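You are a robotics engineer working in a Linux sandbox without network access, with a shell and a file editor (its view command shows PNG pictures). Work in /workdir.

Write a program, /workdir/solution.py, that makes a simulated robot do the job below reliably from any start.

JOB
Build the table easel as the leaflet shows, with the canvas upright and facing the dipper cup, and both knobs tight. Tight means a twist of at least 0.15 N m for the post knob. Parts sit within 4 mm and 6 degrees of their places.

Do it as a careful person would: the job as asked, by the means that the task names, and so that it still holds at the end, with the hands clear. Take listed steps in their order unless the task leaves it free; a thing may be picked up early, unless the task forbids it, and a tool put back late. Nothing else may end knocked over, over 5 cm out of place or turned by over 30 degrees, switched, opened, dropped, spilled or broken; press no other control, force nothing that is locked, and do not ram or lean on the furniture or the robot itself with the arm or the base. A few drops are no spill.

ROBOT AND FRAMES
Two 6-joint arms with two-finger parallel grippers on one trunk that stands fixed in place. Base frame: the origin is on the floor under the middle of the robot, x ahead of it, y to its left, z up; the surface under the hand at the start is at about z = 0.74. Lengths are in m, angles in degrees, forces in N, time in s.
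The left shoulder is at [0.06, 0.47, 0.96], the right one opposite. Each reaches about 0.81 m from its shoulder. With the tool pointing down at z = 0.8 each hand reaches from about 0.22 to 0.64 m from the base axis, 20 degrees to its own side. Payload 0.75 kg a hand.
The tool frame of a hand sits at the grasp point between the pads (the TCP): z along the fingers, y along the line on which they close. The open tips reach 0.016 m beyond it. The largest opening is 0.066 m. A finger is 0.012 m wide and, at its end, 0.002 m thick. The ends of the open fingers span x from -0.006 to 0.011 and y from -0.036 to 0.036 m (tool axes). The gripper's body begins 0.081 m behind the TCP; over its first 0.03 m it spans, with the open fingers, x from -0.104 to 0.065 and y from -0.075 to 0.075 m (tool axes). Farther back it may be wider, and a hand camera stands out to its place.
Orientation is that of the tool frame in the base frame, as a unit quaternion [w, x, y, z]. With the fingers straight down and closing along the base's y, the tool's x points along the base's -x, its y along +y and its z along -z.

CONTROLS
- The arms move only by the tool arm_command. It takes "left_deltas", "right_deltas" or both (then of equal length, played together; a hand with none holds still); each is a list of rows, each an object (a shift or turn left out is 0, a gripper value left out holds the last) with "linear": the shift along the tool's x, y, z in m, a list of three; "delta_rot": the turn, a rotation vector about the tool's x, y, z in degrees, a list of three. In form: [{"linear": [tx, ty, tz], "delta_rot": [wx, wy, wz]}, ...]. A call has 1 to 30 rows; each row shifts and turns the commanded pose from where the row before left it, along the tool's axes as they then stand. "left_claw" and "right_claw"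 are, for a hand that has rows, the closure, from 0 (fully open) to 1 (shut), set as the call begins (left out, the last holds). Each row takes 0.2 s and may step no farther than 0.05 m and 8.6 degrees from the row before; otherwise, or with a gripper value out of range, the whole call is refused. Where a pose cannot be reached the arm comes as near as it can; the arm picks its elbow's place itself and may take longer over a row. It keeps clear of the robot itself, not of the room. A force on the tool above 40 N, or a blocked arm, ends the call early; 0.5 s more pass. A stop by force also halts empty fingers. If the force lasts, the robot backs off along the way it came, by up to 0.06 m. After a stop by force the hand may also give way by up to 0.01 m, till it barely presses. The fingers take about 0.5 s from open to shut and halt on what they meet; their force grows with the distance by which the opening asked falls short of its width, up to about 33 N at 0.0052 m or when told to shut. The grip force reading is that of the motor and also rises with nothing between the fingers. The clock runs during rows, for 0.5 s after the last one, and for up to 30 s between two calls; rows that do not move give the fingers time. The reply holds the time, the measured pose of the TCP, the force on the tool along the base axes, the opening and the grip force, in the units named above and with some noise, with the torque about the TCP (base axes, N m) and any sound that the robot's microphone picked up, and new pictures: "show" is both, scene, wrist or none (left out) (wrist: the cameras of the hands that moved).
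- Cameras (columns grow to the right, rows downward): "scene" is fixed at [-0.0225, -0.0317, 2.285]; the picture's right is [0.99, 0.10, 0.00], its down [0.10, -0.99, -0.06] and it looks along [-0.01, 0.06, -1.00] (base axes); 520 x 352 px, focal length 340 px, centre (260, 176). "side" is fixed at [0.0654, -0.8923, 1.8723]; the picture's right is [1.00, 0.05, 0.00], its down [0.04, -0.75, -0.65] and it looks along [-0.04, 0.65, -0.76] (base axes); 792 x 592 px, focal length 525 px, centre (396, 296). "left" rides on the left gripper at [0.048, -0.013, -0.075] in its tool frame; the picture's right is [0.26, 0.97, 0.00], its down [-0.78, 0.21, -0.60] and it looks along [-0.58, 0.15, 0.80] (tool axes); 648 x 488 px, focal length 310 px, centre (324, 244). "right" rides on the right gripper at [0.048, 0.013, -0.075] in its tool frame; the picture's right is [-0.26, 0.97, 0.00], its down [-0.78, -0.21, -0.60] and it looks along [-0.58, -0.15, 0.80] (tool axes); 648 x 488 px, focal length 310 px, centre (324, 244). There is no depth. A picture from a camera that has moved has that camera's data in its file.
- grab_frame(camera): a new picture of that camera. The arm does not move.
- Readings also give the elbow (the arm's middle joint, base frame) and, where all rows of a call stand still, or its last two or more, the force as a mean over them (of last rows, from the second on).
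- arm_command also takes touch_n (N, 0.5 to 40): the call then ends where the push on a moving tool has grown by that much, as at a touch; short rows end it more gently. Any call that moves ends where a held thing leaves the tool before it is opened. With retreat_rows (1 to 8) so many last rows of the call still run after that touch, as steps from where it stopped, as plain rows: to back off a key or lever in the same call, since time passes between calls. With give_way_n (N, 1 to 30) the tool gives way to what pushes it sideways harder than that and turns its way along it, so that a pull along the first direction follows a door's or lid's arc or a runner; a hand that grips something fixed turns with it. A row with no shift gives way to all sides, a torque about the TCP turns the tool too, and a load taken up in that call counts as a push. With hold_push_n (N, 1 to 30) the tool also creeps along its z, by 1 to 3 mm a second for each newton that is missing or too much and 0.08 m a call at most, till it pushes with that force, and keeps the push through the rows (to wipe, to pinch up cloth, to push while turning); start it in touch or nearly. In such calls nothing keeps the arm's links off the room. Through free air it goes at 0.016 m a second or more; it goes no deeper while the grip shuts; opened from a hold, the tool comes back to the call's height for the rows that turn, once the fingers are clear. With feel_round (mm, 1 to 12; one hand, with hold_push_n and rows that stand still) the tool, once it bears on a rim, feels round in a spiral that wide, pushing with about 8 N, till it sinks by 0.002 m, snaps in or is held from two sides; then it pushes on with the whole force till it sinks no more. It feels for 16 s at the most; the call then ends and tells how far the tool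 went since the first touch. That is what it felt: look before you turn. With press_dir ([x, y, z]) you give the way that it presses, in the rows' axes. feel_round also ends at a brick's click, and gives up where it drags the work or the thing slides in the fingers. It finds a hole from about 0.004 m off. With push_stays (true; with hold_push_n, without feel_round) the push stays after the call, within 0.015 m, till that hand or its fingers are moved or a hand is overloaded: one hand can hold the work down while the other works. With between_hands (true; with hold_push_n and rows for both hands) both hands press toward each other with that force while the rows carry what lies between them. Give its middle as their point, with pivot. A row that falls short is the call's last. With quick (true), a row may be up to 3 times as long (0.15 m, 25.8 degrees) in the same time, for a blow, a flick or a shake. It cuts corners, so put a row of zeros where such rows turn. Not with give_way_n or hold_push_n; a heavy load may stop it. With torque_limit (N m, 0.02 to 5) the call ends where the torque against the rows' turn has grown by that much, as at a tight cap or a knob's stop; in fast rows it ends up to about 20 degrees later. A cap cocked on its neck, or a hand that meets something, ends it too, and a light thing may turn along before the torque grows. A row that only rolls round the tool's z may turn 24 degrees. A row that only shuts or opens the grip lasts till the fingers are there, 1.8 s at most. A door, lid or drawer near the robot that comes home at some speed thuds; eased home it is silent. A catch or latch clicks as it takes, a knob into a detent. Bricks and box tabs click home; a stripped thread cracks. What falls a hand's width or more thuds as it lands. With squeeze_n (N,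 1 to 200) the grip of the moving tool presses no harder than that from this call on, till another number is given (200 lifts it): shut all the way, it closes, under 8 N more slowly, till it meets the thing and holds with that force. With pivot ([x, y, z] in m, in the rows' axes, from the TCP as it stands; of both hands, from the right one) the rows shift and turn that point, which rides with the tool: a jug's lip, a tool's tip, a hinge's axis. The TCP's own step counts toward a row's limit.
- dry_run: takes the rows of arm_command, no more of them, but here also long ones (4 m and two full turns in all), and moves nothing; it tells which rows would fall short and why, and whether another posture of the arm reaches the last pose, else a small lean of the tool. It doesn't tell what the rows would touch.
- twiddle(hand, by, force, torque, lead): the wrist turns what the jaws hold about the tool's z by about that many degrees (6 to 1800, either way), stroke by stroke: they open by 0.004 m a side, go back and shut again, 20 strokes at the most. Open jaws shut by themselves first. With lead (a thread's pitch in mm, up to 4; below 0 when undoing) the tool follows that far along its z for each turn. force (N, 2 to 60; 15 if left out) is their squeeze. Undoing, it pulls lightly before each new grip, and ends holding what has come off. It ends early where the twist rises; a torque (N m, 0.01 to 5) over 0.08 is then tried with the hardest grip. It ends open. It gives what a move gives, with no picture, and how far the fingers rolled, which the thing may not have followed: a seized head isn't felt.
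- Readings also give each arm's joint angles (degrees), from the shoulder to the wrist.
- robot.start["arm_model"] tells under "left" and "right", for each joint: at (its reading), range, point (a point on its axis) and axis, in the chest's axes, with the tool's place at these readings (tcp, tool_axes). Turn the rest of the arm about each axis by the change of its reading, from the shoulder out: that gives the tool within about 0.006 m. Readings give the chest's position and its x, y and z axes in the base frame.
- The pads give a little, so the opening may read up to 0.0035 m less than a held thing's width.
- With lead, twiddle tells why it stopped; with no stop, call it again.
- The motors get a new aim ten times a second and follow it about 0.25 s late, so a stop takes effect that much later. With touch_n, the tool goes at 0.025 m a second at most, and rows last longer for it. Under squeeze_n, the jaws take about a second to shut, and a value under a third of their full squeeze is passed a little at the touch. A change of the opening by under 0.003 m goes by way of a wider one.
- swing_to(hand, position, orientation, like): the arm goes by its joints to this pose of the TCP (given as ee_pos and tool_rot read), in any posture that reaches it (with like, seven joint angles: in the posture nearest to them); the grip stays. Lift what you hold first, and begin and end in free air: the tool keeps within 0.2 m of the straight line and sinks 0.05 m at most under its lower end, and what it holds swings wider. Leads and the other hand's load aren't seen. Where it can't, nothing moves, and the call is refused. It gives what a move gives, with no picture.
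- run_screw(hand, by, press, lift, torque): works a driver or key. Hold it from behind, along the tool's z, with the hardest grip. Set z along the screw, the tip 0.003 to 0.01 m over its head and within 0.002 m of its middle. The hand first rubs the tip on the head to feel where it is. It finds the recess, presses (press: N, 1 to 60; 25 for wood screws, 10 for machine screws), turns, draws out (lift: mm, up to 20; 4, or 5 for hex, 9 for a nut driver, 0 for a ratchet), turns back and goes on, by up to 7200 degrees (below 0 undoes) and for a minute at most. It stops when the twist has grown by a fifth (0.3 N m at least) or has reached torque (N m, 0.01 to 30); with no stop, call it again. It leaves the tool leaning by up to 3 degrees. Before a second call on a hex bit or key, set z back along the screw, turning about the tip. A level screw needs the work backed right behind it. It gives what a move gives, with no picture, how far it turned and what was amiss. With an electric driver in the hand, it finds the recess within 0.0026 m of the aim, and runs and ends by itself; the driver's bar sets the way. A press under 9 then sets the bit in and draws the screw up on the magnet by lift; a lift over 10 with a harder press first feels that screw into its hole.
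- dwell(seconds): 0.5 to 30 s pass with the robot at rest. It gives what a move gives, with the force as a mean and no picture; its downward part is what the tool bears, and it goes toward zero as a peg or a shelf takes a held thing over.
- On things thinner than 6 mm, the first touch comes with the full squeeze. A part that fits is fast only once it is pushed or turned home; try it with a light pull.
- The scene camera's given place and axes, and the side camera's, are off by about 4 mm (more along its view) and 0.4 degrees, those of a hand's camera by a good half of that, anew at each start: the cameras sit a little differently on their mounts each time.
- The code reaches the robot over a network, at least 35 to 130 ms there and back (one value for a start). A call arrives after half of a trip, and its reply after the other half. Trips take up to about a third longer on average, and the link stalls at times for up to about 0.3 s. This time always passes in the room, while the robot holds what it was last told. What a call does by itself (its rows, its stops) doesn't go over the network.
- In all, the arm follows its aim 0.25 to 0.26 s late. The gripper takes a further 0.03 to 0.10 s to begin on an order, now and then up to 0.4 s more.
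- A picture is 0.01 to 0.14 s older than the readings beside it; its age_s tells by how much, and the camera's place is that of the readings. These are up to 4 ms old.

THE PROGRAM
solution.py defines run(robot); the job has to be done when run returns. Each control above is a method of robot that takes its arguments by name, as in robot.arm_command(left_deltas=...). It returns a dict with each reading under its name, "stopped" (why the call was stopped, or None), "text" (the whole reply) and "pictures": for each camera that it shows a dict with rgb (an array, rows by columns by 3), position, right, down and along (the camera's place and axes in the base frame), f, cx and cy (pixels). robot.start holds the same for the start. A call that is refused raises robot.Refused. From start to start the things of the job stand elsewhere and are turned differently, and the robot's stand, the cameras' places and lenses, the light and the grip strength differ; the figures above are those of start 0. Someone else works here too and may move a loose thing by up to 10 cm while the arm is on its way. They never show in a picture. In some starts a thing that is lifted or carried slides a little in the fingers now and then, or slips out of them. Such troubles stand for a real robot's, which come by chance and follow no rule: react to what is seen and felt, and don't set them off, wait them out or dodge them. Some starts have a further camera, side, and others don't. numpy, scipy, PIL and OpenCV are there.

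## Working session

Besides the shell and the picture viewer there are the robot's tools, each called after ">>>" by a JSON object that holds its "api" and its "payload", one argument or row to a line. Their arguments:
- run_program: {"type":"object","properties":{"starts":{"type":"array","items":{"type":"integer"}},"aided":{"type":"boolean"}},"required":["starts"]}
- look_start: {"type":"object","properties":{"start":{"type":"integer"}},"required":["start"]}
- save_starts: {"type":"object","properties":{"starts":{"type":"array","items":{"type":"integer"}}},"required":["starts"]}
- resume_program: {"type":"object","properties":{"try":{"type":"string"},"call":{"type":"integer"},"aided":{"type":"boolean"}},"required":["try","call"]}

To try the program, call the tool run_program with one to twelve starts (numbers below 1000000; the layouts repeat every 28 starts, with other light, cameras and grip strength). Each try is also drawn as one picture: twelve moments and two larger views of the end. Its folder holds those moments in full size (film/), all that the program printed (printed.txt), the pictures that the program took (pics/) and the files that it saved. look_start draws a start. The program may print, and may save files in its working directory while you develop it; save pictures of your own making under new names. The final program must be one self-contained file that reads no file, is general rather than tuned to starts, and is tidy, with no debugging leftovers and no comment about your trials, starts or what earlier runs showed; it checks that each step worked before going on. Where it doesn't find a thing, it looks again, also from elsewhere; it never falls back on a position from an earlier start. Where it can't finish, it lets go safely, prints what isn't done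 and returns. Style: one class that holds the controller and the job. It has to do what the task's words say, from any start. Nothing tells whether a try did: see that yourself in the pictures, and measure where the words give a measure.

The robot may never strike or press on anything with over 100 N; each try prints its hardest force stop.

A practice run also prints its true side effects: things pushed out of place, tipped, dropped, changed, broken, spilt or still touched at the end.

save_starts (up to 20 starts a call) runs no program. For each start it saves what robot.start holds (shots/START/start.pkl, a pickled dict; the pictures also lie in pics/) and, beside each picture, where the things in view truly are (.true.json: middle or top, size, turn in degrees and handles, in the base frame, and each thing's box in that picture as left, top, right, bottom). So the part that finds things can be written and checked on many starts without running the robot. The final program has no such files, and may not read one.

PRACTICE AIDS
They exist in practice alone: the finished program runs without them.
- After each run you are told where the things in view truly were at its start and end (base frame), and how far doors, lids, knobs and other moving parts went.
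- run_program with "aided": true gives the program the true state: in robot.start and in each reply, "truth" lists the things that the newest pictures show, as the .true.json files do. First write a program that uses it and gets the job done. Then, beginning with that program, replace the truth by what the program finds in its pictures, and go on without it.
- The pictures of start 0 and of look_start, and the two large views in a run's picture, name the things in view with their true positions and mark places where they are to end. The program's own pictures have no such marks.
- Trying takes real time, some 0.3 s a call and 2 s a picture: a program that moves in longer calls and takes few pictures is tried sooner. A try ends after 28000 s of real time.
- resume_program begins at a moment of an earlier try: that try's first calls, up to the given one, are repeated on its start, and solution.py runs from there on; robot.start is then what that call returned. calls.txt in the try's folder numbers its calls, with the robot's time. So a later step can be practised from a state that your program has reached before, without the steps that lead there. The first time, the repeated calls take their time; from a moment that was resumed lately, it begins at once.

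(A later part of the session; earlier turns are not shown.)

```bash
cd /workdir; cat src/e_control.py
```

```text
# ---------------------------------------------------------------- the easel

SITE = (340, 0, -90)
LIFT = 45.0
TIGHT, FIRM = 0.23, 0.19
KIT = ("holder", "canvas", "ledge", "rail", "clamp", "collar", "collar", "cup", "leaflet",
       "knob", "knob")
LOOSE = ("collar", "ledge", "clamp", "rail", "knob", "cup")
SOCKET_FLOOR, COLLAR_TOP = 10.0, BLOCK_TOP + 26
WOOD_TOP, STUD_TOP = SOCKET_FLOOR + WOOD_LENGTH, SOCKET_FLOOR + POST_LENGTH
GROOVE_FLOOR, RECESS_FLOOR = COLLAR_TOP + 11.5, 12.0


def new_step(kind, x, y, z, mouth, peak):
    """A part's seat on the foot, the level where it enters its fit and the level to pass over."""
    return Record(kind=kind, seat=shift(x, y, z), entry=mouth - z, rise=peak + 15 - z,
                  part=None, prepared=kind not in LOOSE)


def leaflet_steps():
    return [
        *(new_step("post", x, POST_LINE, SOCKET_FLOOR, BLOCK_TOP, 48) for x in POSTS_AT[::-1]),
        *(new_step("collar", x, POST_LINE, BLOCK_TOP, WOOD_TOP, STUD_TOP) for x in POSTS_AT),
        new_step("ledge", 0, POST_LINE - 10, COLLAR_TOP, WOOD_TOP, STUD_TOP),
        new_step("canvas", 0, POST_LINE, GROOVE_FLOOR, COLLAR_TOP + 16, STUD_TOP),
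        new_step("clamp", 0, POST_LINE, GROOVE_FLOOR + 86, WOOD_TOP, STUD_TOP),
        new_step("rail", 0, POST_LINE, WOOD_TOP, STUD_TOP, STUD_TOP + 5),
        *(new_step("knob", x, POST_LINE, WOOD_TOP + 12, STUD_TOP, STUD_TOP + 5) for x in POSTS_AT),
        new_step("cup", 0, RECESS_AT, RECESS_FLOOR, PLATE, 40)]


def make_grips(points, yaws, tilts, best_tilt, width, leans=0, skews=0, shortfalls=0):
    """Tool poses in a thing's frame, for points given as (x, y, z, cost). A tilt above 0 lowers the
    side with the hand's camera. For awkward places the hand may also lean across the thing, stand
    askew or stop short; `pulled` is how the thing would move if it came into line with the jaws."""
    index, yaw, tilt, lean, skew, short = grid(range(len(points)), yaws, tilts, leans, skews,
                                               shortfalls).T
    x, y, z, cost = np.array(points, float)[index.astype(int)].T
    pulled = (shift(x, y - 0.33 * lean, z + np.radians(abs(lean)) * width / 2)
              @ turn(Z, skew) @ turn(X, lean) @ shift(-x, -y, -z))
    tool = shift(x, y, z) @ turn(Z, yaw) @ turn(Y, 180 - tilt) @ inv(shift(*PAD[:2], PAD[2] + short))
    awkward = lean.any() or short.any()
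    return Record(tool=pulled @ tool, pulled=pulled, width=width, opening=width + 14 + 2 * awkward,
                  margin=0.2 if awkward else 1.5,
                  cost=cost + 0.4 * abs(tilt - best_tilt) + 2 * (abs(lean) + short) + abs(skew))


def along_bar(cost):
    return [(x, 0, 13.5, cost * abs(x)) for x in span(88, 44)]


TWO_WAYS, FOUR_WAYS, ALL_WAYS = (0, 180), range(0, 360, 90), range(0, 360, 15)
GRIPS = {
    "foot": make_grips([(x, POST_LINE + y, 34, abs(y) / 3) for y in (0, -12, 12) for x in POSTS_AT],
                       (90, 270), span(40, 10), 0, 36),
    "post": make_grips([(0, 0, 60, 0), (0, 0, 75, 2)], FOUR_WAYS, range(45, 86, 5), 55, 14),
    "collar": make_grips([(0, 0, 15, 0)], FOUR_WAYS, range(-60, 71, 2), 50, 26),
    "ledge": make_grips([(x, 0, 13.5, abs(x) / 2) for x in (0, 5, -5)], TWO_WAYS, span(50, 2), 18, 48),
    "canvas": make_grips([(0, 0, 78, 0)], TWO_WAYS, span(50, 5), 15, 16),
    "clamp": make_grips([(0, 0, 13.5, 0)], TWO_WAYS, span(50, 5), 15, 28),
    "rail": make_grips([(0, 0, 13.5, 0)], TWO_WAYS, span(50, 5), 15, 24),
    "knob": make_grips([(0, 0, 15, 0)], ALL_WAYS, span(50, 10), 0, 26),
    "cup": make_grips([(0, 0, 22, 0)], ALL_WAYS, span(50, 10), 0, 38),
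}
# Good enough to move a part to a better spot on the table, not to mount it.
AWKWARD_GRIPS = {
    "collar": make_grips([(0, 0, 14, 0)], FOUR_WAYS, (-45, -30, 30, 40, 46, 50, 54, 58), 50, 26,
                         skews=span(24, 8), shortfalls=(0, 6, 11, 15)),
    "ledge": make_grips(along_bar(0.4), TWO_WAYS, span(50, 10), 0, 48, span(8, 4), span(10, 10)),
    "clamp": make_grips(along_bar(0.3), TWO_WAYS, span(50, 10), 0, 28, span(14, 7), span(10, 10)),
    "rail": make_grips(along_bar(0.3), TWO_WAYS, span(50, 10), 0, 24, span(16, 4), span(10, 10)),
    "knob": make_grips([(0, 0, 15, 0)], ALL_WAYS, (-50, -45, 45, 50, 55), 0, 26, shortfalls=(3, 6)),
    "cup": make_grips([(0, 0, 20, 0)], ALL_WAYS, (-50, -45, 45, 50, 55, 60), 0, 38, shortfalls=(3, 6)),
}
SCREWING = make_grips([(-PAD[0], 0, 14, 0)], 0, 0, 0, 26)
SCREWING.tool, SCREWING.cost = turn(Z, ALL_WAYS) @ SCREWING.tool, np.zeros(len(ALL_WAYS))

# Expected size of each arm's errors: joint zeros, camera mount, place of the shoulder.
TUNE_SPREAD = np.array([1.5, 1.5, 1.5, 3, 3, 2, 1.5, 1.5, 1.5, .2, .2, .2, 4, 4, 4, .7, .7, .7])


def new_thing(kind, pose):
    return Record(kind=kind, shape=SHAPES[kind], pose=pose, seat=None, support=0.0, merit=0.0)


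def tuned_base(hand, tune):
    return shift(*SHOULDER[hand]) @ twist(tune[12:]) @ inv(shift(*SHOULDER[hand]))


def tuned_tool(hand, tune, joints):
    return tuned_base(hand, tune) @ tool_pose(hand, joints + tune[:6])


def tuned_mount(hand, tune):
    return CAMERA[hand] @ twist(tune[6:12])


def way_out(tool, rise):
    """Where the empty hand comes from and goes back to: along its fingers if it leans far."""
    return np.where(tool[..., 2:3, 2:3] > -0.75, tool @ shift(0, 0, -60), shift(0, 0, rise) @ tool)


def cheapest(moves):
    return min(filter(None, moves), key=lambda move: move.cost, default=None)


def without(things, *unwanted):
    return [thing for thing in things if all(thing is not other for other in unwanted)]


# ---------------------------------------------------------------- controller and job

class EaselBuilder:
    def __init__(self, robot):
        self.robot = robot
        self.arms = {hand: Record(hand=hand, tune=np.zeros(18), bias=0, load=None) for hand in HANDS}
        self.things = []
        self.foot = self.site = None
        self.steps = leaflet_steps()
        self.sightings = []
        self.random = np.random.default_rng(0)
        self.read(robot.start)
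        for arm in self.arms.values():
            arm.aim = arm.target = arm.joints
            arm.way = np.zeros(6)

    # ------------------------------------------------------------ state of the arms

    def read(self, reply):
        for hand, arm in self.arms.items():
            w, x, y, z = reply[hand + "_tool_rot"]
            tool = shift(*np.multiply(reply[hand + "_ee_pos"], 1000))
            tool[:3, :3] = Rotation.from_quat([x, y, z, w]).as_matrix()
            rounded = np.delete(reply[hand + "_joint angles"], 2)
            exact = joint_angles(hand, tool, np.copysign(1, rounded[4]))
            arm.joints = exact if abs(exact - rounded).max() < 1.5 else rounded
            arm.opening = reply[hand + "_gripper_width"] * 1000
            if arm.load:
                arm.load.pose = self.tool(arm) @ arm.hold
        return reply

    def other(self, arm):
        return self.arms[HANDS[arm.hand == "left"]]

    def tool(self, arm, joints=None):
        return tuned_tool(arm.hand, arm.tune, arm.joints if joints is None else joints)

    def solve(self, arm, tool, bend=None):
        bend = np.sign(arm.joints[4]) if bend is None else bend
        tool = inv(tuned_base(arm.hand, arm.tune)) @ tool
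        return joint_angles(arm.hand, tool, bend) - arm.tune[:6]

    def body(self, arm, joints=None, opening=None):
        """Balls that fill the hand and the arm."""
        joints = arm.joints if joints is None else joints
        base = tuned_base(arm.hand, arm.tune)
        upper, fore, tool = (base @ link for link in links(arm.hand, joints + arm.tune[:6]))
        return np.concatenate([
            moved_balls(tool, hand_balls(arm.hand, arm.opening if opening is None else opening)),
            moved_balls(fore, grid(range(0, 300, 40), 0, 0, 40)),
            moved_balls(upper, grid(0, 0, range(100, 301, 50), 45))], -2)

    def clearance(self, arm, joints, opening=None, scene=None, partner=None):
        """The least gap round the arm and its load, for each row of joint angles."""
        opening = arm.opening if opening is None else opening
        balls = self.body(arm, joints, opening)
        if arm.load:
            load = moved_balls(self.tool(arm, joints) @ arm.hold, arm.load.shape.balls)
            balls = np.concatenate([balls, load], -2)
        things = without(scene or self.things, arm.load) + [TABLE_TOP, PLATFORM]
        partner = self.body(self.other(arm)) if partner is None else partner
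        return np.min([gaps(balls, things), gaps_between(balls[..., ::2, :], partner[::2]) - 20,
                       stand_gap(arm.hand, joints, opening)], axis=0)

    # ------------------------------------------------------------ moving

    def way_is_free(self, arm, stops, margin):
        if slack(np.array(stops[1:])).min() < 0 or (arm.load and np.ptp(np.sign(stops)[:, 4])):
            return False
        for fineness in (0.1, 1):
            for a, b in zip(stops, stops[1:]):
                count = int(abs(b - a) @ (.7, .7, .6, .3, .3, .15) * fineness) + 3
                if self.clearance(arm, np.linspace(a, b, count)).min() < margin:
                    return False
        return True

    def routes(self, arm, goal):
        """Free ways to the goal, each as the joint angles to pass through."""
        ends = np.array([arm.joints, goal])
        room = self.clearance(arm, ends).min()
        margin = min(15, 0.8 * room, room) - 0.5
        if self.way_is_free(arm, ends, margin):
            yield [goal]
        for attempt in range(600):
            noise = self.random.normal(0, 1, (2, 6)) * (1, .6, 1, 1, 1, 1) - (0, 1.5, 0, 0, 0, 0)
            stops = np.clip(ends + noise * (2 + attempt / 20), LOWEST, HIGHEST)
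            if self.way_is_free(arm, [arm.joints, *stops, goal], margin):
                yield [*stops, goal]

    def swing(self, arm, goal):
        """Takes the arm through free air to the given joint angles."""
        for _ in range(5):
            if abs(arm.joints - goal).max() < 1.5:
                return
            stops = next(self.routes(arm, goal), None)
            if stops is None:
                break
            try:
                for stop in stops:
                    legs = int(abs((stop - arm.joints) / (35, 25, 35, 70, 60, 100)).max()) + 1
                    for joints in np.linspace(arm.joints, stop, legs + 1)[1:]:
                        if abs(joints[4]) > 12:
                            self.swing_leg(arm, joints)
            except self.robot.Refused:
                continue
        raise RuntimeError(f"the {arm.hand} arm found no free way")

    def park(self):
        for arm in self.arms.values():
            self.swing(arm, PARKED)

    def swing_leg(self, arm, joints):
        way = np.tanh((joints - arm.joints) / 0.3)
        aim = joints - lag(arm.hand, joints, way)
        tool = tool_pose(arm.hand, aim)
        x, y, z, w = Rotation.from_matrix(tool[:3, :3]).as_quat().tolist()
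        reply = self.robot.swing_to(hand=arm.hand, position=(tool[:3, 3] / 1000).tolist(),
                                    orientation=[w, x, y, z], like=np.insert(aim, 2, 0).tolist())
        arm.aim, arm.target, arm.way, arm.bias = aim, joints, way, 0
        self.take_note(arm, reply)

    def steer(self, arm, aims, **options):
        """Sends the arm's aim through the given joint angles, one row for each."""
        tools = tool_pose(arm.hand, np.vstack([arm.aim, aims]))
        rows = [{"linear": (step[:3] / 1000).tolist(), "delta_rot": step[3:].tolist()}
                for step in untwist(inv(tools[:-1]) @ tools[1:])]
        for i in range(0, len(rows), 30):
            part = {arm.hand + "_deltas": rows[i:i + 30]}
            arm.aim = aims[i:i + 30][-1]
            reply = self.take_note(arm, self.robot.arm_command(**part, **options))
            if reply["stopped"]:
                break
        return reply

    def take_note(self, arm, reply):
        """Takes in the reply to a move. Raises LookupError if the load has left the fingers."""
        self.read(reply)
        if reply["stopped"]:
            arm.aim, arm.target = arm.joints - lag(arm.hand, arm.joints, 0) - arm.bias, arm.joints
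        if arm.load and arm.opening < GRIPS[arm.load.kind].width / 2:
            lost, arm.load = arm.load, None
            raise LookupError(f"the {lost.kind} slipped out of the fingers", lost)
        return reply

    def follow(self, arm, path, **options):
        """Takes the joints along a path, aiming off to allow for their sag and friction."""
        aims = []
        for joints in path:
            arm.way, arm.target = np.clip(arm.way + (joints - arm.target) / 0.06, -1, 1), joints
            aims.append(joints - lag(arm.hand, joints, arm.way) - arm.bias)
        return self.steer(arm, np.array(aims), **options)

    def line(self, arm, start, goal, pace):
        """Joint angles along a straight line of the tool, `pace` millimetres apart."""
        motion = untwist(inv(start) @ goal)
        count = int(max(norm(motion[:3]) / pace, norm(motion[3:]) / (0.4 * pace))) + 1
        path = self.solve(arm, start @ twist(np.linspace(0, 1, count + 1)[1:, None] * motion))
        if np.isnan(path).any():
            raise RuntimeError(f"the {arm.hand} arm cannot reach that far")
        return path

    def glide(self, arm, goal, pace=10.0):
        self.follow(arm, self.line(arm, self.tool(arm, arm.target), goal, pace))

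    def settle(self, arm, goal, points=((0, 0, 0),), tolerance=0.6):
        """Brings points of the tool exactly to their places for the goal. Each try backs off a
        little and comes down again, so that friction acts alike, and allows for the last miss."""
        target = self.solve(arm, goal)
        above = self.solve(arm, shift(0, 0, 5) @ goal) - target
        if np.isnan(above).any():
            raise RuntimeError(f"the {arm.hand} arm cannot reach that far")
        back = target + above + np.where(above < 0, -0.15, 0.15)
        for gain in (1, .7, .6, .5, .5, .5, .5):
            self.follow(arm, [back, back, (back + target) / 2, target])
            miss = apply(self.tool(arm), np.array(points)) - apply(goal, np.array(points))
            if norm(miss * (1, 1, 0.5)).max() < tolerance:
                break
            arm.bias = np.clip(arm.bias + gain * (arm.joints - target), -1, 1)

    def roll(self, arm, degrees, pace=23.0, **options):
        """Turns the hand about its own axis, clockwise as seen along the fingers."""
        change = np.array([0, 0, 0, 0, 0, SIDE[arm.hand] * degrees])
        steps = np.linspace(0, 1, int(abs(degrees) / pace) + 2)[1:, None]
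        arm.target = arm.target + change
        return self.steer(arm, arm.aim + steps * change, **options)

    def set_jaws(self, arm, opening, squeeze=200):
        claw = {arm.hand + "_claw": float(np.clip(1 - opening / FULL_OPENING, 0, 1))}
        self.steer(arm, np.array([arm.aim] * 5), squeeze_n=squeeze, **claw)

    # ------------------------------------------------------------ looking

    def look(self, *arms):
        """New views from the cameras of these arms."""
        rows = {arm.hand + "_deltas": [{}] for arm in arms}
        reply = self.read(self.robot.arm_command(**rows, show="wrist"))
        return [self.make_view(arm, reply["pictures"][arm.hand]) for arm in arms]

    def make_view(self, arm, picture):
        mount = tuned_mount(arm.hand, arm.tune)
        view = Record(hand=arm.hand, joints=arm.joints, pose=self.tool(arm) @ mount, maps=None,
                      focal=picture["f"], centre=np.array([picture["cx"], picture["cy"]]) - 0.5,
                      image=cv2.GaussianBlur(picture["rgb"].astype(np.float32), (0, 0), 0.7),
                      balls=self.body(self.other(arm)))
        view.free = finger_free(view, mount, arm.opening)
        return view

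    def viewpoints(self, arm, target, distances, slopes):
        """Joint angles that show the target in the half of the picture that the fingers leave
        free, with the place of the camera for each."""
        bearing, slope, roll, distance = grid(range(0, 360, 15), slopes, range(0, 360, 15),
                                              distances).T
        cameras = (shift(*target) @ turn(Z, bearing) @ turn(Y, 90 + slope) @ turn(Z, roll)
                   @ shift(0, 0, -distance) @ turn(X, -15))
        tools = cameras @ inv(tuned_mount(arm.hand, arm.tune))
        joints = np.vstack([self.solve(arm, tools, bend) for bend in (1, -1)])
        usable = (slack(joints) > 6) & (joints[:, 2] > 35)
        return joints[usable], np.vstack([cameras[:, :3, 3]] * 2)[usable]

    def go_and_see(self, arm, points, distances, slopes, across=(0, 0, 0), partner=None):
        """Brings the camera to a near place with a free line of sight to the points, if possible
        one that crosses the given direction."""
        middle = points.mean(0)
        joints, eyes = self.viewpoints(arm, middle, distances, slopes)
        cost = (abs(joints - arm.joints) @ (.2, .2, .2, .1, .1, .05) + 0.2 * norm(eyes - middle)
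                + 80 * abs(unit((eyes - middle) * (1, 1, 0)) @ across))
        partner = self.body(self.other(arm)) if partner is None else partner
        best = np.inf, None
        for i in np.argsort(cost)[:1500]:
            if cost[i] < best[0]:
                price = cost[i] + 150 * blocked(points, eyes[i], self.things, partner).mean()
                if price < best[0] and self.clearance(arm, joints[i], partner=partner) > 25:
                    best = price, joints[i]
        if best[1] is not None:
            self.swing(arm, best[1])
        return best[1] is not None

    def note_sighting(self, view, foot, place):
        """Keeps where a view shows the foot that stands at this place, as a measure of the arm's
        errors. Sightings that share a place are of the same pose."""
        if foot.support > 0.55 and foot.shown > 30:
            self.sightings.append(Record(hand=view.hand, joints=view.joints, place=place,
                                         seen=inv(view.pose) @ foot.pose,
                                         trust=np.linalg.cholesky(inv(foot.doubt)).T))

    def learn_from_easel(self, views):
        before = self.foot.pose
        place = on_table(*before[:2, 3], heading(before))
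        for view in views:
            loose = [(self.foot, UNKNOWN)] + [(part, MOUNTED * 2) for part in self.mounted()]
            self.set_easel(before)
            fit([view], loose, self.things, (3, 2, 2))
            self.note_sighting(view, self.foot, place)
        self.set_easel(place)
        if self.sightings[-1].place is place:
            self.calibrate()

    def calibrate(self):
        """Finds the errors of both arms from all sightings of the foot."""
        feet = np.array([s.place for s in self.sightings])
        groups, member = np.unique(feet[:, 0, 3], return_inverse=True)
        unseen = inv(np.array([s.seen for s in self.sightings]))
        joints, trust, hands = (np.array([getattr(s, key) for s in self.sightings])
                                for key in ("joints", "trust", "hand"))

        def misfit(values):
            x, y, yaw = values[36:].reshape(-1, 3)[member].T
            cameras = np.empty_like(feet)
            for hand, tune in zip(HANDS, values[:36].reshape(2, 18)):
                own = hands == hand
                cameras[own] = tuned_tool(hand, tune, joints[own]) @ tuned_mount(hand, tune)
            errors = untwist(unseen @ inv(cameras) @ feet @ shift(x, y, 0) @ turn(Z, yaw))
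            errors = (trust @ errors[..., None])[..., 0]
            errors /= (1 + norm(errors)[:, None] ** 2 / 16) ** 0.3
            return np.r_[errors.ravel(), values[:36] / np.tile(TUNE_SPREAD, 2), values[36:] / 50]

        start = np.r_[np.ravel([arm.tune for arm in self.arms.values()]), np.zeros(3 * len(groups))]
        result = least_squares(misfit, start, method="lm", ftol=1e-4)
        for arm, tune in zip(self.arms.values(), result.x[:36].reshape(2, 18)):
            arm.tune = tune
        x, y, yaw = result.x[36:].reshape(-1, 3)[member[-1]]
        self.set_easel(feet[-1] @ shift(x, y, 0) @ turn(Z, yaw))
        return norm(result.fun[:6 * len(feet)].reshape(-1, 6))
```

```bash
cd /workdir; cat src/f_afind.py src/f_plan.py
```

```text
    # ------------------------------------------------------------ finding the things

    def look_down_at(self, arm, spots, distance=380):
        """Views of spots on the table, given as for the left arm."""
        views = []
        for x, y in spots:
            if self.go_and_see(arm, np.array([(x, y, TABLE)]), (distance,), (65, 77, 89)):
                views += self.look(arm)
        return views

    def overview(self, arm):
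        side = -SIDE[arm.hand]
        views = self.look_down_at(arm, ((290, 350 * side), (560, 370 * side),
                                        (600, 100 * side), (300, 70 * side)))
        self.swing(arm, PARKED)
        return views

    def sight_foot(self, arm):
        """Looks about until this arm's camera, still uncorrected, shows the foot well."""
        spots = [(400, 50), (520, -50), (400, -150), (450, 200), (330, -30), (580, 100)]
        for spot in ([self.foot.pose[:2, 3]] if self.foot else []) + spots:
            for view in self.look_down_at(arm, [spot]):
                for _, pose in likely_poses(mosaics([view]), SHAPES["foot"], np.eye(4), 2):
                    foot = new_thing("foot", pose)
                    fit([view], [(foot, UNKNOWN)], [], (8, 6, 4, 3, 2, 2))
                    if foot.support > 0.7 and foot.shown > 100:
                        self.foot = self.foot or new_thing("foot", pose)
                        self.note_sighting(view, foot, self.foot.pose)
                        return self.swing(arm, PARKED)
        raise RuntimeError("the easel's foot was not found")

    def circle_foot(self, arm):
        """Sights the foot from seven postures that differ as much as they can."""
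        joints, _ = self.viewpoints(arm, self.foot.pose[:3, 3], (340, 380), (50, 60, 70, 80, 89))
        joints = self.random.permutation(joints)[:1500]
        joints = joints[self.clearance(arm, joints) > 20]
        postures, views = [joints[norm(joints - arm.joints).argmin()]], []
        while len(postures) < 7:
            apart = norm((joints[:, None] - np.array(postures)) * (1, 1, 1, .6, .8, .4)).min(1)
            postures.append(joints[apart.argmax()])
        while postures:
            self.swing(arm, postures.pop(norm(np.array(postures) - arm.joints).argmin()))
            views += self.look(arm)
            view, foot = views[-1], new_thing("foot", self.foot.pose)
            turns = grid(0, 0, 0, span(6, .5), span(6, .5), span(6, 2))
            foot.pose = hunt([view], [foot], view.pose, turns, []) @ foot.pose
            fit([view], [(foot, UNKNOWN)], [], (8, 6, 4, 3, 2, 2))
            self.note_sighting(view, foot, self.sightings[0].place)
        return views

    def survey(self):
        """Learns the arms' errors from views of the foot, then finds everything on the table."""
        self.things, self.foot, self.sightings, views = [UNSEEN], None, [], []
        self.park()
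        for arm in self.arms.values():
            self.sight_foot(arm)
        self.calibrate()
        for arm in self.arms.values():
            views += self.circle_foot(arm) + self.overview(arm)
        misfits = self.calibrate()
        if len(misfits) < 10 or np.median(misfits) > 3:
            return False
        for view in views:
            tune = self.arms[view.hand].tune
            view.pose = tuned_tool(view.hand, tune, view.joints) @ tuned_mount(view.hand, tune)
        self.things, mosaic = [self.foot], mosaics(views)
        for kind in KIT:
            self.add(self.find(kind, views, mosaic), views)
        ys = np.hstack([apply(thing.pose, thing.shape.points)[:, 1] for thing in self.things
                        if thing.kind != "leaflet"])
        self.things.append(obstacle((170, 1000, max(450, ys.max() + 50), 900, 0, 830),
                                    (170, 1000, -900, min(-450, ys.min() - 50), 0, 830)))
        return True

    def find(self, kind, views, mosaic):
        """The best match for a thing of this kind where no known thing stands."""
        lying, matches = shift(0, 0, 6 * (kind == "canvas")), []
        for merit, pose in likely_poses(mosaic, SHAPES[kind], lying, 300):
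            if gap_to(new_thing(kind, pose), self.things + [PLATFORM]) < -3:
                continue
            if kind == "leaflet":
                slides = grid(span(100, 3), 0, 0, 0, 0, 0)
                pose = hunt(views, [new_thing(kind, pose)], pose, slides, self.things) @ pose
            for flip in TWO_WAYS[:1 + (kind == "ledge")]:
                thing = new_thing(kind, pose @ turn(Z, flip))
                fit(best_views(views, thing, self.things), [(thing, resting(pose))], self.things,
                    (5, 4, 3, 2))
                thing.merit = merit * thing.support ** 2 / (1 + (pose[1, 3] / 560) ** 8)
                matches.append(thing)
            if len(matches) >= 8:
                break
        return max(matches, key=lambda thing: thing.merit)

    def add(self, thing, views):
        """Takes a thing into the scene, with what belongs to it."""
        if thing.kind == "canvas":
            painted = []
            for side in (-1, 1):
                colours = colour_of(views, thing, grid(span(50, 5), 8.5 * side, range(25, 85, 5)),
                                    self.things) + 0.01
                painted.append((np.log(colours[:, 2] / colours[:, 0]) > 0.3).sum() / (len(colours) + 20))
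            thing.pose = thing.pose @ turn(Z, 180 * np.argmax(painted))
            self.things.append(new_thing("rest", thing.pose @ shift(0, 0, -6)))
        self.things.append(thing)
        if thing.kind == "holder":
            for x in (-35, 35):
                post = new_thing("post", thing.pose @ shift(x, 0, 6))
                self.things.append(post)
                fit(best_views(views, post, self.things), [(post, ON_TABLE)], self.things, (4, 3, 2))

    def locate(self, thing, views):
        """Finds a thing near its supposed place on the table. Raises LookupError if it is gone."""
        yaws = {15: 0, 90: span(24, 3)}.get(thing.shape.period, span(10, 1))
        before = thing.pose
        thing.pose = hunt(views, [thing], before, grid(span(9, 1), span(9, 1), 0, 0, 0, yaws),
                          self.things) @ before
        fit(views, [(thing, ON_TABLE)], self.things, (4, 3, 2, 2))
        if thing.support < 0.4:
            thing.pose = before
            raise LookupError(f"the {thing.kind} is not where it was", thing)

    def seek(self, lost):
        """Looks for a thing that has moved: round its last place, then all over the table."""
        x, y = lost.pose[:2, 3]
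        self.things = without(self.things, lost)
        guard = obstacle((x - 200, x + 200, y - 200, y + 200, 0, TABLE + lost.shape.size[2] + 30))
        near, views = self.arms[HANDS[int(y < 0)]], []
        for wide in (False, True):
            self.things.append(guard)
            self.park()
            if wide:
                views += sum(map(self.overview, self.arms.values()), [])
            else:
                views += self.look_down_at(near, grid((x - 40, x + 40), (y - 40, y + 40)), 320)
            self.things.pop()
            found = self.find(lost.kind, views, mosaics(views))
            if found.merit > (0.15 if wide else 0.3):
                lost.pose = found.pose
                return self.add(lost, views)
        raise RuntimeError(f"the {lost.kind} was not found again")

    # ------------------------------------------------------------ choosing grips

    def rate(self, arm, thing, pose, rise, grips, scene, wanted=True):
        """The cost of each wanted grip, with the wrist bent either way, for taking or leaving the
        thing at this pose by a vertical stroke of `rise`. Infinite where it cannot be done."""
        cost = np.full((2, len(grips.tool)), np.inf)
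        up, index = np.nonzero(np.broadcast_to(wanted, cost.shape))
        heights = np.linspace(0, rise, int(rise / 30) + 2)
        stroke = (shift(0, 0, heights) @ pose)[:, None] @ grips.tool[index]
        away = way_out(stroke[0], rise)
        joints = self.solve(arm, np.concatenate([stroke, [(stroke[0] + away) / 2, away]]), 1 - 2 * up)
        room = slack(joints).min(0)
        usable = (room > grips.margin) & (np.ptp(joints, axis=0).max(-1) < 90)
        if usable.any():
            joints, resting = joints[:, usable], self.body(self.other(arm), PARKED)
            gap = self.clearance(arm, joints, grips.opening, without(scene, thing), resting)
            hand = moved_balls(self.tool(arm, joints[0]), hand_balls(arm.hand, grips.opening))
            fingers, palm = (gaps(balls, [Record(shape=thing.shape, pose=pose)])
                             for balls in np.split(hand, [2 * len(FINGER_BALLS)], axis=1))
            tight = np.min([gap.min(0), gap[-1] - 8, 2 * fingers - 2, palm - 3], axis=0)
            cost[up[usable], index[usable]] = (
                np.where(tight > grips.margin, 0, np.inf) + 3 * np.maximum(8 - tight, 0)
                + np.maximum(14 - room[usable], 0) + 10 * np.maximum(3 - np.minimum(tight, room[usable]), 0)
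                + 0.4 * np.maximum(55 - joints[..., 2].min(0), 0))
        return cost

    def options(self, thing, poses, rise, grips, scene, wanted=True):
        """For each arm and each of the poses that it can serve, the costs of the grips there."""
        options = [Record(arm=arm, pose=pose, grips=grips,
                          costs=self.rate(arm, thing, pose, rise, grips, scene, wanted) + grips.cost)
                   for arm in self.arms.values() for pose in poses]
        return [option for option in options if np.isfinite(option.costs).any()]

    def seat_options(self, step, part, scene):
        turns = range(0, 360, max(90, part.shape.period))
        grips = SCREWING if step.kind == "knob" else GRIPS[step.kind]
        return self.options(part, self.site @ step.seat @ turn(Z, turns), step.rise, grips, scene)

    def best_move(self, thing, options, pose, scene, few=False):
        """The best of the options, or of a few of the better ones, that also lets the hand take or
        leave the thing at this pose."""
        best = None
        for arm in self.arms.values():
            own = [option for option in options if option.arm is arm]
            if not own:
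                continue
            grips, costs = own[0].grips, np.array([option.costs for option in own])
            promise = costs.min(0) + self.random.uniform(0, 30, costs.shape[1:])
            wanted = promise < (np.sort(promise, axis=None)[24] if few else np.inf)
            costs += self.rate(arm, thing, pose, LIFT, grips, scene, wanted)
            k, up, i = np.unravel_index(costs.argmin(), costs.shape)
            if costs[k, up, i] < (best.cost if best else np.inf):
                best = Record(arm=arm, thing=thing, goal=own[k].pose, cost=costs[k, up, i],
                              bend=1 - 2 * up, grip=grips.tool[i], opening=grips.opening, final=True)
        return best

    def taking_options(self, part):
        """The ways to take a part from where it lies: awkward ones only if there is no good one."""
        options = self.options(part, [part.pose], LIFT, GRIPS[part.kind], self.things)
        if any(option.costs.min() < 45 for option in options):
            return options
        grips = AWKWARD_GRIPS[part.kind]
        room = gap_to(part, without(self.things, part) + [PLATFORM], part.pose @ grips.pulled)
        wanted = room > min(4, room.max() - 2)
        return self.options(part, [part.pose], LIFT, grips, self.things, wanted) or options

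    def scene_at(self, step):
        """The things as they will stand when this step begins."""
        earlier = list(itertools.takewhile(lambda other: other is not step, self.steps))
        gone = {"foot"} | {other.kind for other in earlier}
        return ([thing for thing in self.things if thing.kind not in gone]
                + [new_thing("foot", self.site)]
                + [new_thing(other.kind, self.site @ other.seat) for other in earlier])

    def candidates(self, step):
        """The parts that are left for a step, first the one that lies on the side of its seat."""
        parts = [thing for thing in self.things if thing.kind == step.kind and thing.seat is None]
        return sorted(parts, key=lambda part: part.pose[1, 3] * step.seat[0, 3])

    def free_spots(self, part, taboo):
        """Poses on the table with room round the part, the handier ones mostly first."""
        x, y, yaw = grid(range(250, 610, 25), span(450, 25), range(0, 360, 30)).T
        effort = norm(np.c_[x, y] - (part.pose[:2, 3] + self.site[:2, 3]) / 2)
        order = np.argsort(effort + self.random.uniform(0, 250, len(x)))
        others = without(self.things, part) + [PLATFORM, *taboo]
        for some in np.array_split(order, 50):
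            poses = on_table(x[some], y[some], yaw[some])
            yield from poses[gap_to(part, others, poses) > 22]

    def move_aside(self, part, step, taboo=()):
        """A move to a free spot on the table: one from which the part can go straight to the seat of
        this step, or else one that is halfway there."""
        taking, future, moves = self.taking_options(part), self.scene_at(step), []
        onward = self.seat_options(step, part, future)
        for spot in itertools.islice(self.free_spots(part, taboo), 600 if taking else 0):
            move = self.best_move(part, taking, spot, self.things, few=True)
            if move:
                later = self.best_move(part, onward, spot, future, few=True)
                move.goal, move.final, move.halfway = spot, False, not later
                move.cost += later.cost if later else 200 + norm(spot[:2, 3] - self.site[:2, 3]) / 2
                moves.append(move)
                if sum(not other.halfway for other in moves) == 10:
                    break
        return cheapest(moves)

    def straight_move(self, step, parts, scene):
        onward = self.seat_options(step, parts[0], scene)
        return cheapest(self.best_move(part, onward, part.pose, scene) for part in parts)

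    def plan(self, step):
        """The next move for a step: to the seat if that can be done, else to a better spot."""
        parts = self.candidates(step)
        if step.kind not in LOOSE:
            return self.straight_move(step, parts, self.things)
        moves = itertools.chain((self.straight_move(step, [part], self.things) for part in parts),
                                (self.move_aside(part, step) for part in parts))
        return next(filter(None, moves), None)

    # ------------------------------------------------------------ planning the foot's place

    def loose_parts(self):
        return [thing for thing in self.things if thing.kind in LOOSE and thing.seat is None]

    def foot_path(self, site):
        """Poses that take the foot to the site clear of what must stay and past few loose parts,
        and the cost of that."""
        loose = self.loose_parts()
        fixed = without(self.things, self.foot, *loose) + [PLATFORM]
        start, end = self.foot.pose[:2, 3], site[:2, 3]
        short = wrap(heading(site) - heading(self.foot.pose))
        margin = min(12, gap_to(self.foot, fixed) - 1)
        progress, best = np.linspace(0, 1, 25), (None, np.inf)
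        for sweep, detour, turning in itertools.product(
                {short, short - np.copysign(360 * (abs(short) > 120), short)},
                grid(span(40, 40), span(40, 40)), ((0, 1), (0, .5), (.5, 1), (.4, .6))):
            places = (start + progress[:, None] * (end - start)
                      + (1 - abs(2 * progress[:, None] - 1)) * detour)
            yaws = heading(self.foot.pose) + np.interp(progress, turning, (0, sweep))
            path = on_table(*places.T, yaws)
            cost = 0.3 * norm(detour) + 0.1 * abs(sweep) - 5 * np.ptp(turning)
            if cost < best[1]:
                room = gap_to(self.foot, fixed, path).min()
                if room > margin:
                    cost += 2 * max(20 - room, 0) + 25 * len(self.swept(path, loose))
                    best = min(best, (path, cost), key=second)
        return best

    def swept(self, path, parts):
        foot = new_thing("foot", np.eye(4))
        return [part for part in parts if gap_to(part, [foot], inv(path) @ part.pose).min() < 14]

    def choose_site(self):
        """A place for the easel that both hands reach, and that the posts and the canvas can be
        brought to in one go."""
        fixed = without(self.things, self.foot, *self.loose_parts())
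        offsets = grid(span(40, 20), span(60, 20), span(15, 15))
        sites = on_table(*(offsets + SITE).T)
        room = gap_to(self.foot, fixed, sites)
        cost = norm(offsets) + 3 * np.maximum(35 - room, 0)
        for self.site in sites[np.argsort(cost)[:40]]:
            if all(self.straight_move(step, self.candidates(step), self.scene_at(step))
                   for step in self.steps if step.kind not in LOOSE):
                if self.foot_path(self.site)[0] is not None:
                    return
        raise RuntimeError("there is no place to build the easel")

    def plan_clearing(self, step, path):
        """A move that takes the part for a step out of the foot's way, or to a spot from which it can
        go straight to its seat. None if there is no need or no way yet."""
        part = self.candidates(step)[0]
        swept = self.swept(path, [part])
        if not swept and self.straight_move(step, [part], self.scene_at(step)):
            return None
        move = self.move_aside(part, step, [new_thing("foot", pose) for pose in path[::-3]])
        return move if move and (swept or not move.halfway) else None

    def plan_drag(self, path):
        """The grip that takes the foot farthest along its path, with the part that it covers."""
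        grips, moves = GRIPS["foot"], []
        for arm in self.arms.values():
            costs, joints = grips.cost, None
            for count, pose in enumerate(path, 1):
                before, joints = joints, np.array([self.solve(arm, pose @ grips.tool, bend)
                                                   for bend in (1, -1)])
                going = np.isfinite(costs) & (count == 1 or abs(joints - before).max(-1) < 40)
                costs = np.maximum(costs, grips.cost + self.rate(
                    arm, self.foot, pose, LIFT, grips, self.things, going))
                if np.isinf(costs).all():
                    break
                up, i = np.unravel_index(costs.argmin(), costs.shape)
                moves.append(Record(arm=arm, thing=self.foot, path=path[:count], bend=1 - 2 * up,
                                    cost=costs[up, i] - 5 * count - 30 * (count == len(path)),
                                    grip=grips.tool[i], opening=grips.opening, final=True))
        return cheapest(move for move in moves if len(move.path) > 2)
```

```bash
cd /workdir; cat src/g_handle.py src/i_job.py src/z_main.py
```

```text
    # ------------------------------------------------------------ taking and leaving

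    def take(self, move):
        """Closes the hand on the thing as planned."""
        arm, thing = move.arm, move.thing
        self.swing(self.other(arm), PARKED)
        self.set_jaws(arm, move.opening)
        self.swing(arm, self.solve(arm, way_out(thing.pose @ move.grip, LIFT), move.bend))
        self.locate(thing, self.look(arm))
        goal = shift(0, 0, -8 * abs(move.grip[2, 1])) @ thing.pose @ move.grip
        self.glide(arm, way_out(goal, LIFT))
        self.glide(arm, shift(0, 0, 3) @ goal, 6)
        self.settle(arm, goal, tolerance=1)
        self.set_jaws(arm, 0)
        if not -3.5 < arm.opening + 1 - GRIPS[thing.kind].width < (3.5 if move.final else 9):
            self.release(move, LIFT)
            raise LookupError(f"the fingers missed the {thing.kind}", thing)
        arm.load, arm.grip, arm.hold, move.origin = thing, move.grip, inv(move.grip), thing.pose

    def release(self, move, rise):
        arm, move.arm.load = move.arm, None
        self.set_jaws(arm, move.opening)
        self.glide(arm, way_out(self.tool(arm, arm.target), rise), 8)

    def lift(self, arm):
        self.glide(arm, shift(0, 0, LIFT) @ self.tool(arm, arm.target), 5)

    def put_down(self, move, spot):
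        """Carries the thing to a spot and leaves it there as it stood when it was taken."""
        arm, thing = move.arm, move.thing
        self.swing(arm, self.solve(arm, shift(0, 0, LIFT) @ spot @ move.grip))
        for height, pace in ((LIFT, 10), (6, 6), (-1.5, 2)):
            self.glide(arm, shift(0, 0, height) @ spot @ move.grip, pace)
        thing.pose = spot
        self.release(move, LIFT)
        self.locate(thing, self.look(arm))

    def relay(self, move):
        self.take(move)
        self.lift(move.arm)
        self.put_down(move, move.goal)

    def drag(self, move):
        """Slides the foot along its path, allowing more and more for the arm's lag."""
        arm = move.arm
        self.take(move)
        tools = move.path @ move.grip
        for some in np.array_split(tools[1:], len(tools) // 6 + 1):
            self.follow(arm, np.vstack([self.line(arm, a, b, 8) for a, b in
                                        zip([self.tool(arm, arm.target), *some], some)]))
        self.foot.pose = on_table(*self.foot.pose[:2, 3], heading(self.foot.pose))
        self.release(move, LIFT)
        self.view_foot(arm)

    def view_foot(self, arm):
        corners = apply(self.foot.pose, grid((-100, 100), (-70, 70), PLATE + 1))
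        self.go_and_see(arm, corners, (280, 320), (55, 70, 85))
        views = self.look(arm)
        self.locate(self.foot, views)
        self.learn_from_easel(views)

    def see_load(self, arm, views):
        """Finds how the load lies between the pads, where it can slide and swing but not askew.
        Gives how firmly they hold it."""
        load, pad = arm.load, self.tool(arm) @ shift(*PAD)
        ideal = self.tool(arm) @ inv(arm.grip)
        slid = untwist(inv(pad) @ load.pose @ inv(ideal) @ pad) * (1, 0, 1, 0, 1, 0)
        load.pose = pad @ twist(slid) @ inv(pad) @ ideal
        firm = BETWEEN_PADS @ carried_over(inv(load.pose) @ pad)
        slides = grid(span(10, 1), 0, span(10, 1), 0, span(14, 1), 0)
        tries = []
        for start in (load.pose, hunt(views, [load], pad, slides, self.things) @ load.pose):
            load.pose = start
            fit(views, [(load, firm)], self.things, (6, 4, 3, 2))
            tries.append((load.support - 0.08 * len(tries), load.pose))
        load.support, load.pose = max(tries, key=lambda result: result[0])
        arm.hold = inv(self.tool(arm)) @ load.pose
        return firm

    def mounted(self, *kinds):
        return [step.part for step in self.steps
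                if step.part and (step.kind in kinds or not kinds)]

    def measure(self, arm, watchers):
        """Finds how the load lies in the hand and how the easel stands, as that hand sees them."""
        views, load = self.look(*watchers), arm.load
        self.fit_easel(views, (load, self.see_load(arm, views[:1])))
        arm.hold = inv(self.tool(arm)) @ load.pose

    def fit_easel(self, views, *others):
        """Finds the foot, the mounted parts and the other things, as the first camera sees them."""
        easel, sideways = [self.foot, *self.mounted()], grid(span(6, .5), span(6, .5), 0, 0, 0, 0)
        self.set_easel(on_table(*self.foot.pose[:2, 3], heading(self.foot.pose)))
        self.set_easel(hunt(views[:1], easel, views[0].pose, sideways, self.things) @ self.foot.pose)
        for view in views[1:]:
            error = hunt([view], easel + [thing for thing, _ in others], view.pose, sideways, self.things)
            view.pose = inv(error) @ view.pose
        loose = [(self.foot, ON_SITE)] + [(part, MOUNTED) for part in easel[1:]]
        fit(views, loose + list(others), self.things, view_holds=[STEADY, ADRIFT][:len(views)])

    def set_easel(self, pose):
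        self.foot.pose = pose
        for part in self.mounted():
            part.pose = pose @ part.seat

    # ------------------------------------------------------------ mounting

    def guides(self, step):
        """The things that the part of this step fits into or onto."""
        if step.kind in ("post", "cup"):
            return [self.foot]
        if step.kind == "canvas":
            return self.mounted("ledge")
        return [post for post in self.mounted("post") if abs(step.seat - post.seat)[0, 3] < 99]

    def on_the_way(self, step, seat, height):
        """The pose of the part at this height over its seat, in line with its guides."""
        pose = shift(0, 0, height) @ seat
        places, offsets = [], []
        for guide in self.guides(step):
            ideal = np.eye(4) if guide is self.foot else guide.seat
            spots = self.fitting_points(step, pose)
            if guide.kind == "post":
                spots = np.array([[*ideal[:2, 3], min(pose[2, 3], STUD_TOP)]])
            places.append(spots)
            offsets.append(apply(inv(self.foot.pose) @ guide.pose @ inv(ideal), spots) - spots)
        places, offsets = np.vstack(places), np.vstack(offsets)
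        arms = places[:, 0] - places[:, 0].mean()
        yaw = np.degrees(arms @ offsets[:, 1] / (arms @ arms + 1))
        return self.foot.pose @ shift(*offsets.mean(0)) @ pose @ turn(Z, yaw)

    @staticmethod
    def fitting_points(step, pose):
        """Where the underside of the part meets its guides."""
        reach = {"ledge": 80, "clamp": 80, "rail": 80, "canvas": 60}.get(step.kind, 0)
        return apply(pose, grid((-reach, reach), 10 * (step.kind == "ledge"), 0))

    def offset(self, step, seat, height, part):
        """How far the part's fitting points are from where they should be at this height."""
        return (self.fitting_points(step, part.pose)
                - self.fitting_points(step, self.on_the_way(step, seat, height)))

    def mount(self, step, move):
        """Carries the part over its seat, lowers it home and sees that it stays there."""
        arm, part = move.arm, move.thing
        seat = step.seat @ turn(Z, 90 * np.round(heading(inv(self.foot.pose) @ move.goal) / 90))

        def tool_at(height):
            return self.on_the_way(step, seat, height) @ inv(arm.hold)

        if step.kind == "knob":
            seat = seat @ turn(Z, 150 + SIDE[arm.hand] * self.solve(arm, tool_at(0))[5])
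        self.swing(arm, self.solve(arm, tool_at(step.rise)))
        watchers = self.post_watchers(arm, step, seat, tool_at)
        self.measure(arm, watchers)
        self.glide(arm, tool_at(step.rise))
        for aside in shift(*grid((0, 1, -1), (0, 1, -1), 0).T):
            self.glide(arm, tool_at(step.entry + 6), 6)
            self.measure(arm, watchers)
            self.settle(arm, aside @ tool_at(step.entry + 3), self.fitting_points(step, arm.hold))
            if self.lower(step, seat, watchers, lambda height: aside @ tool_at(height)):
                break
        else:
            self.glide(arm, tool_at(step.rise))
            self.put_down(move, move.origin)
            return False
        if step.kind == "knob":
            self.tighten(move, tool_at)
        self.release(move, step.rise)
        step.part, part.seat = part, seat
        views = self.look(*watchers)
        self.fit_easel(views)
        self.learn_from_easel(views)
        return True

    def post_watchers(self, arm, step, seat, tool_at):
        """Brings the other hand's camera to where it sees the fit from another side, if it can.
        Gives the arms that watch."""
        helper = self.other(arm)
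        stroke = self.solve(arm, np.array([tool_at(h) for h in np.linspace(0, step.rise, 5)]))
        mouth = self.fitting_points(step, self.on_the_way(step, seat, step.entry))
        sight = unit(mouth.mean(0) - (tool_at(step.entry) @ CAMERA[arm.hand])[:3, 3])
        watching = self.go_and_see(helper, np.vstack([mouth + (0, 0, 2), mouth + (0, 0, 8)]),
                                   np.array([130, 170, 220]) + norm(mouth[0] - mouth[1]) / 2,
                                   (15, 25, 35, 45), sight, self.body(arm, stroke).reshape(-1, 4))
        return [arm, helper][:1 + watching]

    def lower(self, step, seat, watchers, tool_at):
        """Lowers the part into its fit. False if it catches on the way."""
        arm = watchers[0]
        inside = max(step.entry - 8, -1.5)
        further = np.linspace(inside, -1.5, int(inside / 30) + 2)[1:]
        for height in [inside, *further[:9 * (step.kind != "knob" and inside > 0)]]:
            self.glide(arm, tool_at(height), 2.5 if height == inside else 5)
            if height in (inside, -1.5):
                self.measure(arm, watchers)
            if self.offset(step, seat, max(height, 0), arm.load)[:, 2].max() > self.slack_for(step, height):
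                return False
        return True

    @staticmethod
    def slack_for(step, height):
        return 2.5 if height < 0 else 4.5

    def tighten(self, move, tool_at):
        """Screws the knob down its stud, stroke by stroke, until it resists as a tight one does."""
        arm, knob, firm_strokes = move.arm, move.thing, 0
        arm.load, goal = None, tool_at(3)
        for _ in range(14):
            turned, greatest = self.wind(arm)
            firm_strokes += greatest > FIRM
            if greatest > TIGHT or firm_strokes == 2:
                return
            self.set_jaws(arm, 44)
            self.glide(arm, shift(0, 0, 10) @ self.tool(arm, arm.target), 5)
            self.roll(arm, -turned)
            self.settle(arm, goal, tolerance=1)
            self.set_jaws(arm, 0)
            if abs(arm.opening + 1 - SCREWING.width) > 3:
                self.release(move, LIFT)
                raise LookupError("the knob came off its stud", knob)
        raise RuntimeError("a knob does not become tight")

    def wind(self, arm):
        """One stroke of the wrist, in steps that get shorter as the twist grows. Gives the angle
        turned and the greatest twist."""
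        turned = greatest = felt = stalled = 0
        while turned < 290 and greatest < TIGHT and stalled < 20:
            degrees = np.clip((TIGHT - felt) / 0.01, 3, 18)
            replies = [self.roll(arm, degrees, pace=10)]
            axis = self.tool(arm)[:3, 2]
            while len(replies) < (3 if -axis @ replies[0][arm.hand + "_wrist_torque"] > 0.1 else 1):
                replies.append(self.robot.dwell(seconds=0.5))
            felt = -axis @ np.mean([reply[arm.hand + "_wrist_torque"] for reply in replies], axis=0)
            stalled = stalled + degrees if greatest > max(felt, 0.12) else 0
            turned, greatest = turned + degrees, max(greatest, felt)
        return turned, greatest

    # ------------------------------------------------------------ the job

    def persist(self, action, tries, failure):
        """Repeats an action until it reports success, finding again whatever goes astray."""
        for _ in range(tries):
            try:
                if action():
                    return
            except LookupError as mishap:
                reason, lost = mishap.args
                print(f"Looking again: {reason}.")
                self.seek(lost)
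        raise RuntimeError(failure)

    def prepare(self):
        """One move toward having the foot at its site and each part where it can be mounted from.
        True if nothing is left to do."""
        path, _ = self.foot_path(self.site)
        if path is None:
            raise RuntimeError("there is no free way for the foot")
        for step in self.steps:
            if not step.prepared or step.kind in LOOSE and self.swept(path, self.candidates(step)[:1]):
                move = self.plan_clearing(step, path)
                if move:
                    self.relay(move)
                step.prepared = True
                if move:
                    return False
        miss = untwist(inv(self.site) @ self.foot.pose)
        if norm(miss[:2]) < 10 and abs(miss[5]) < 4:
            self.site = self.foot.pose
            return True
        move = self.plan_drag(path)
        if move is None:
            raise RuntimeError("the foot cannot be brought within reach of both hands")
        self.drag(move)
        return False

    def advance(self, step):
        """One move for a step of the leaflet. True if the step is done."""
        self.site = on_table(*self.foot.pose[:2, 3], heading(self.foot.pose))
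        move = self.plan(step)
        if move is None:
            raise RuntimeError(f"the {step.kind} cannot be reached")
        if not move.final:
            self.relay(move)
            return False
        self.take(move)
        self.lift(move.arm)
        return self.mount(step, move)

    def build(self):
        self.persist(self.survey, 2, "the cameras could not be calibrated")
        self.choose_site()
        self.persist(self.prepare, 25, "the foot could not be brought to its place")
        for step in self.steps:
            self.persist(functools.partial(self.advance, step), 8, f"the {step.kind} does not go in")
        self.park()

    def run(self):
        try:
            self.build()
        except (RuntimeError, self.robot.Refused) as trouble:
            print(f"Stopped: {trouble}.")

def run(robot):
    EaselBuilder(robot).run()
```

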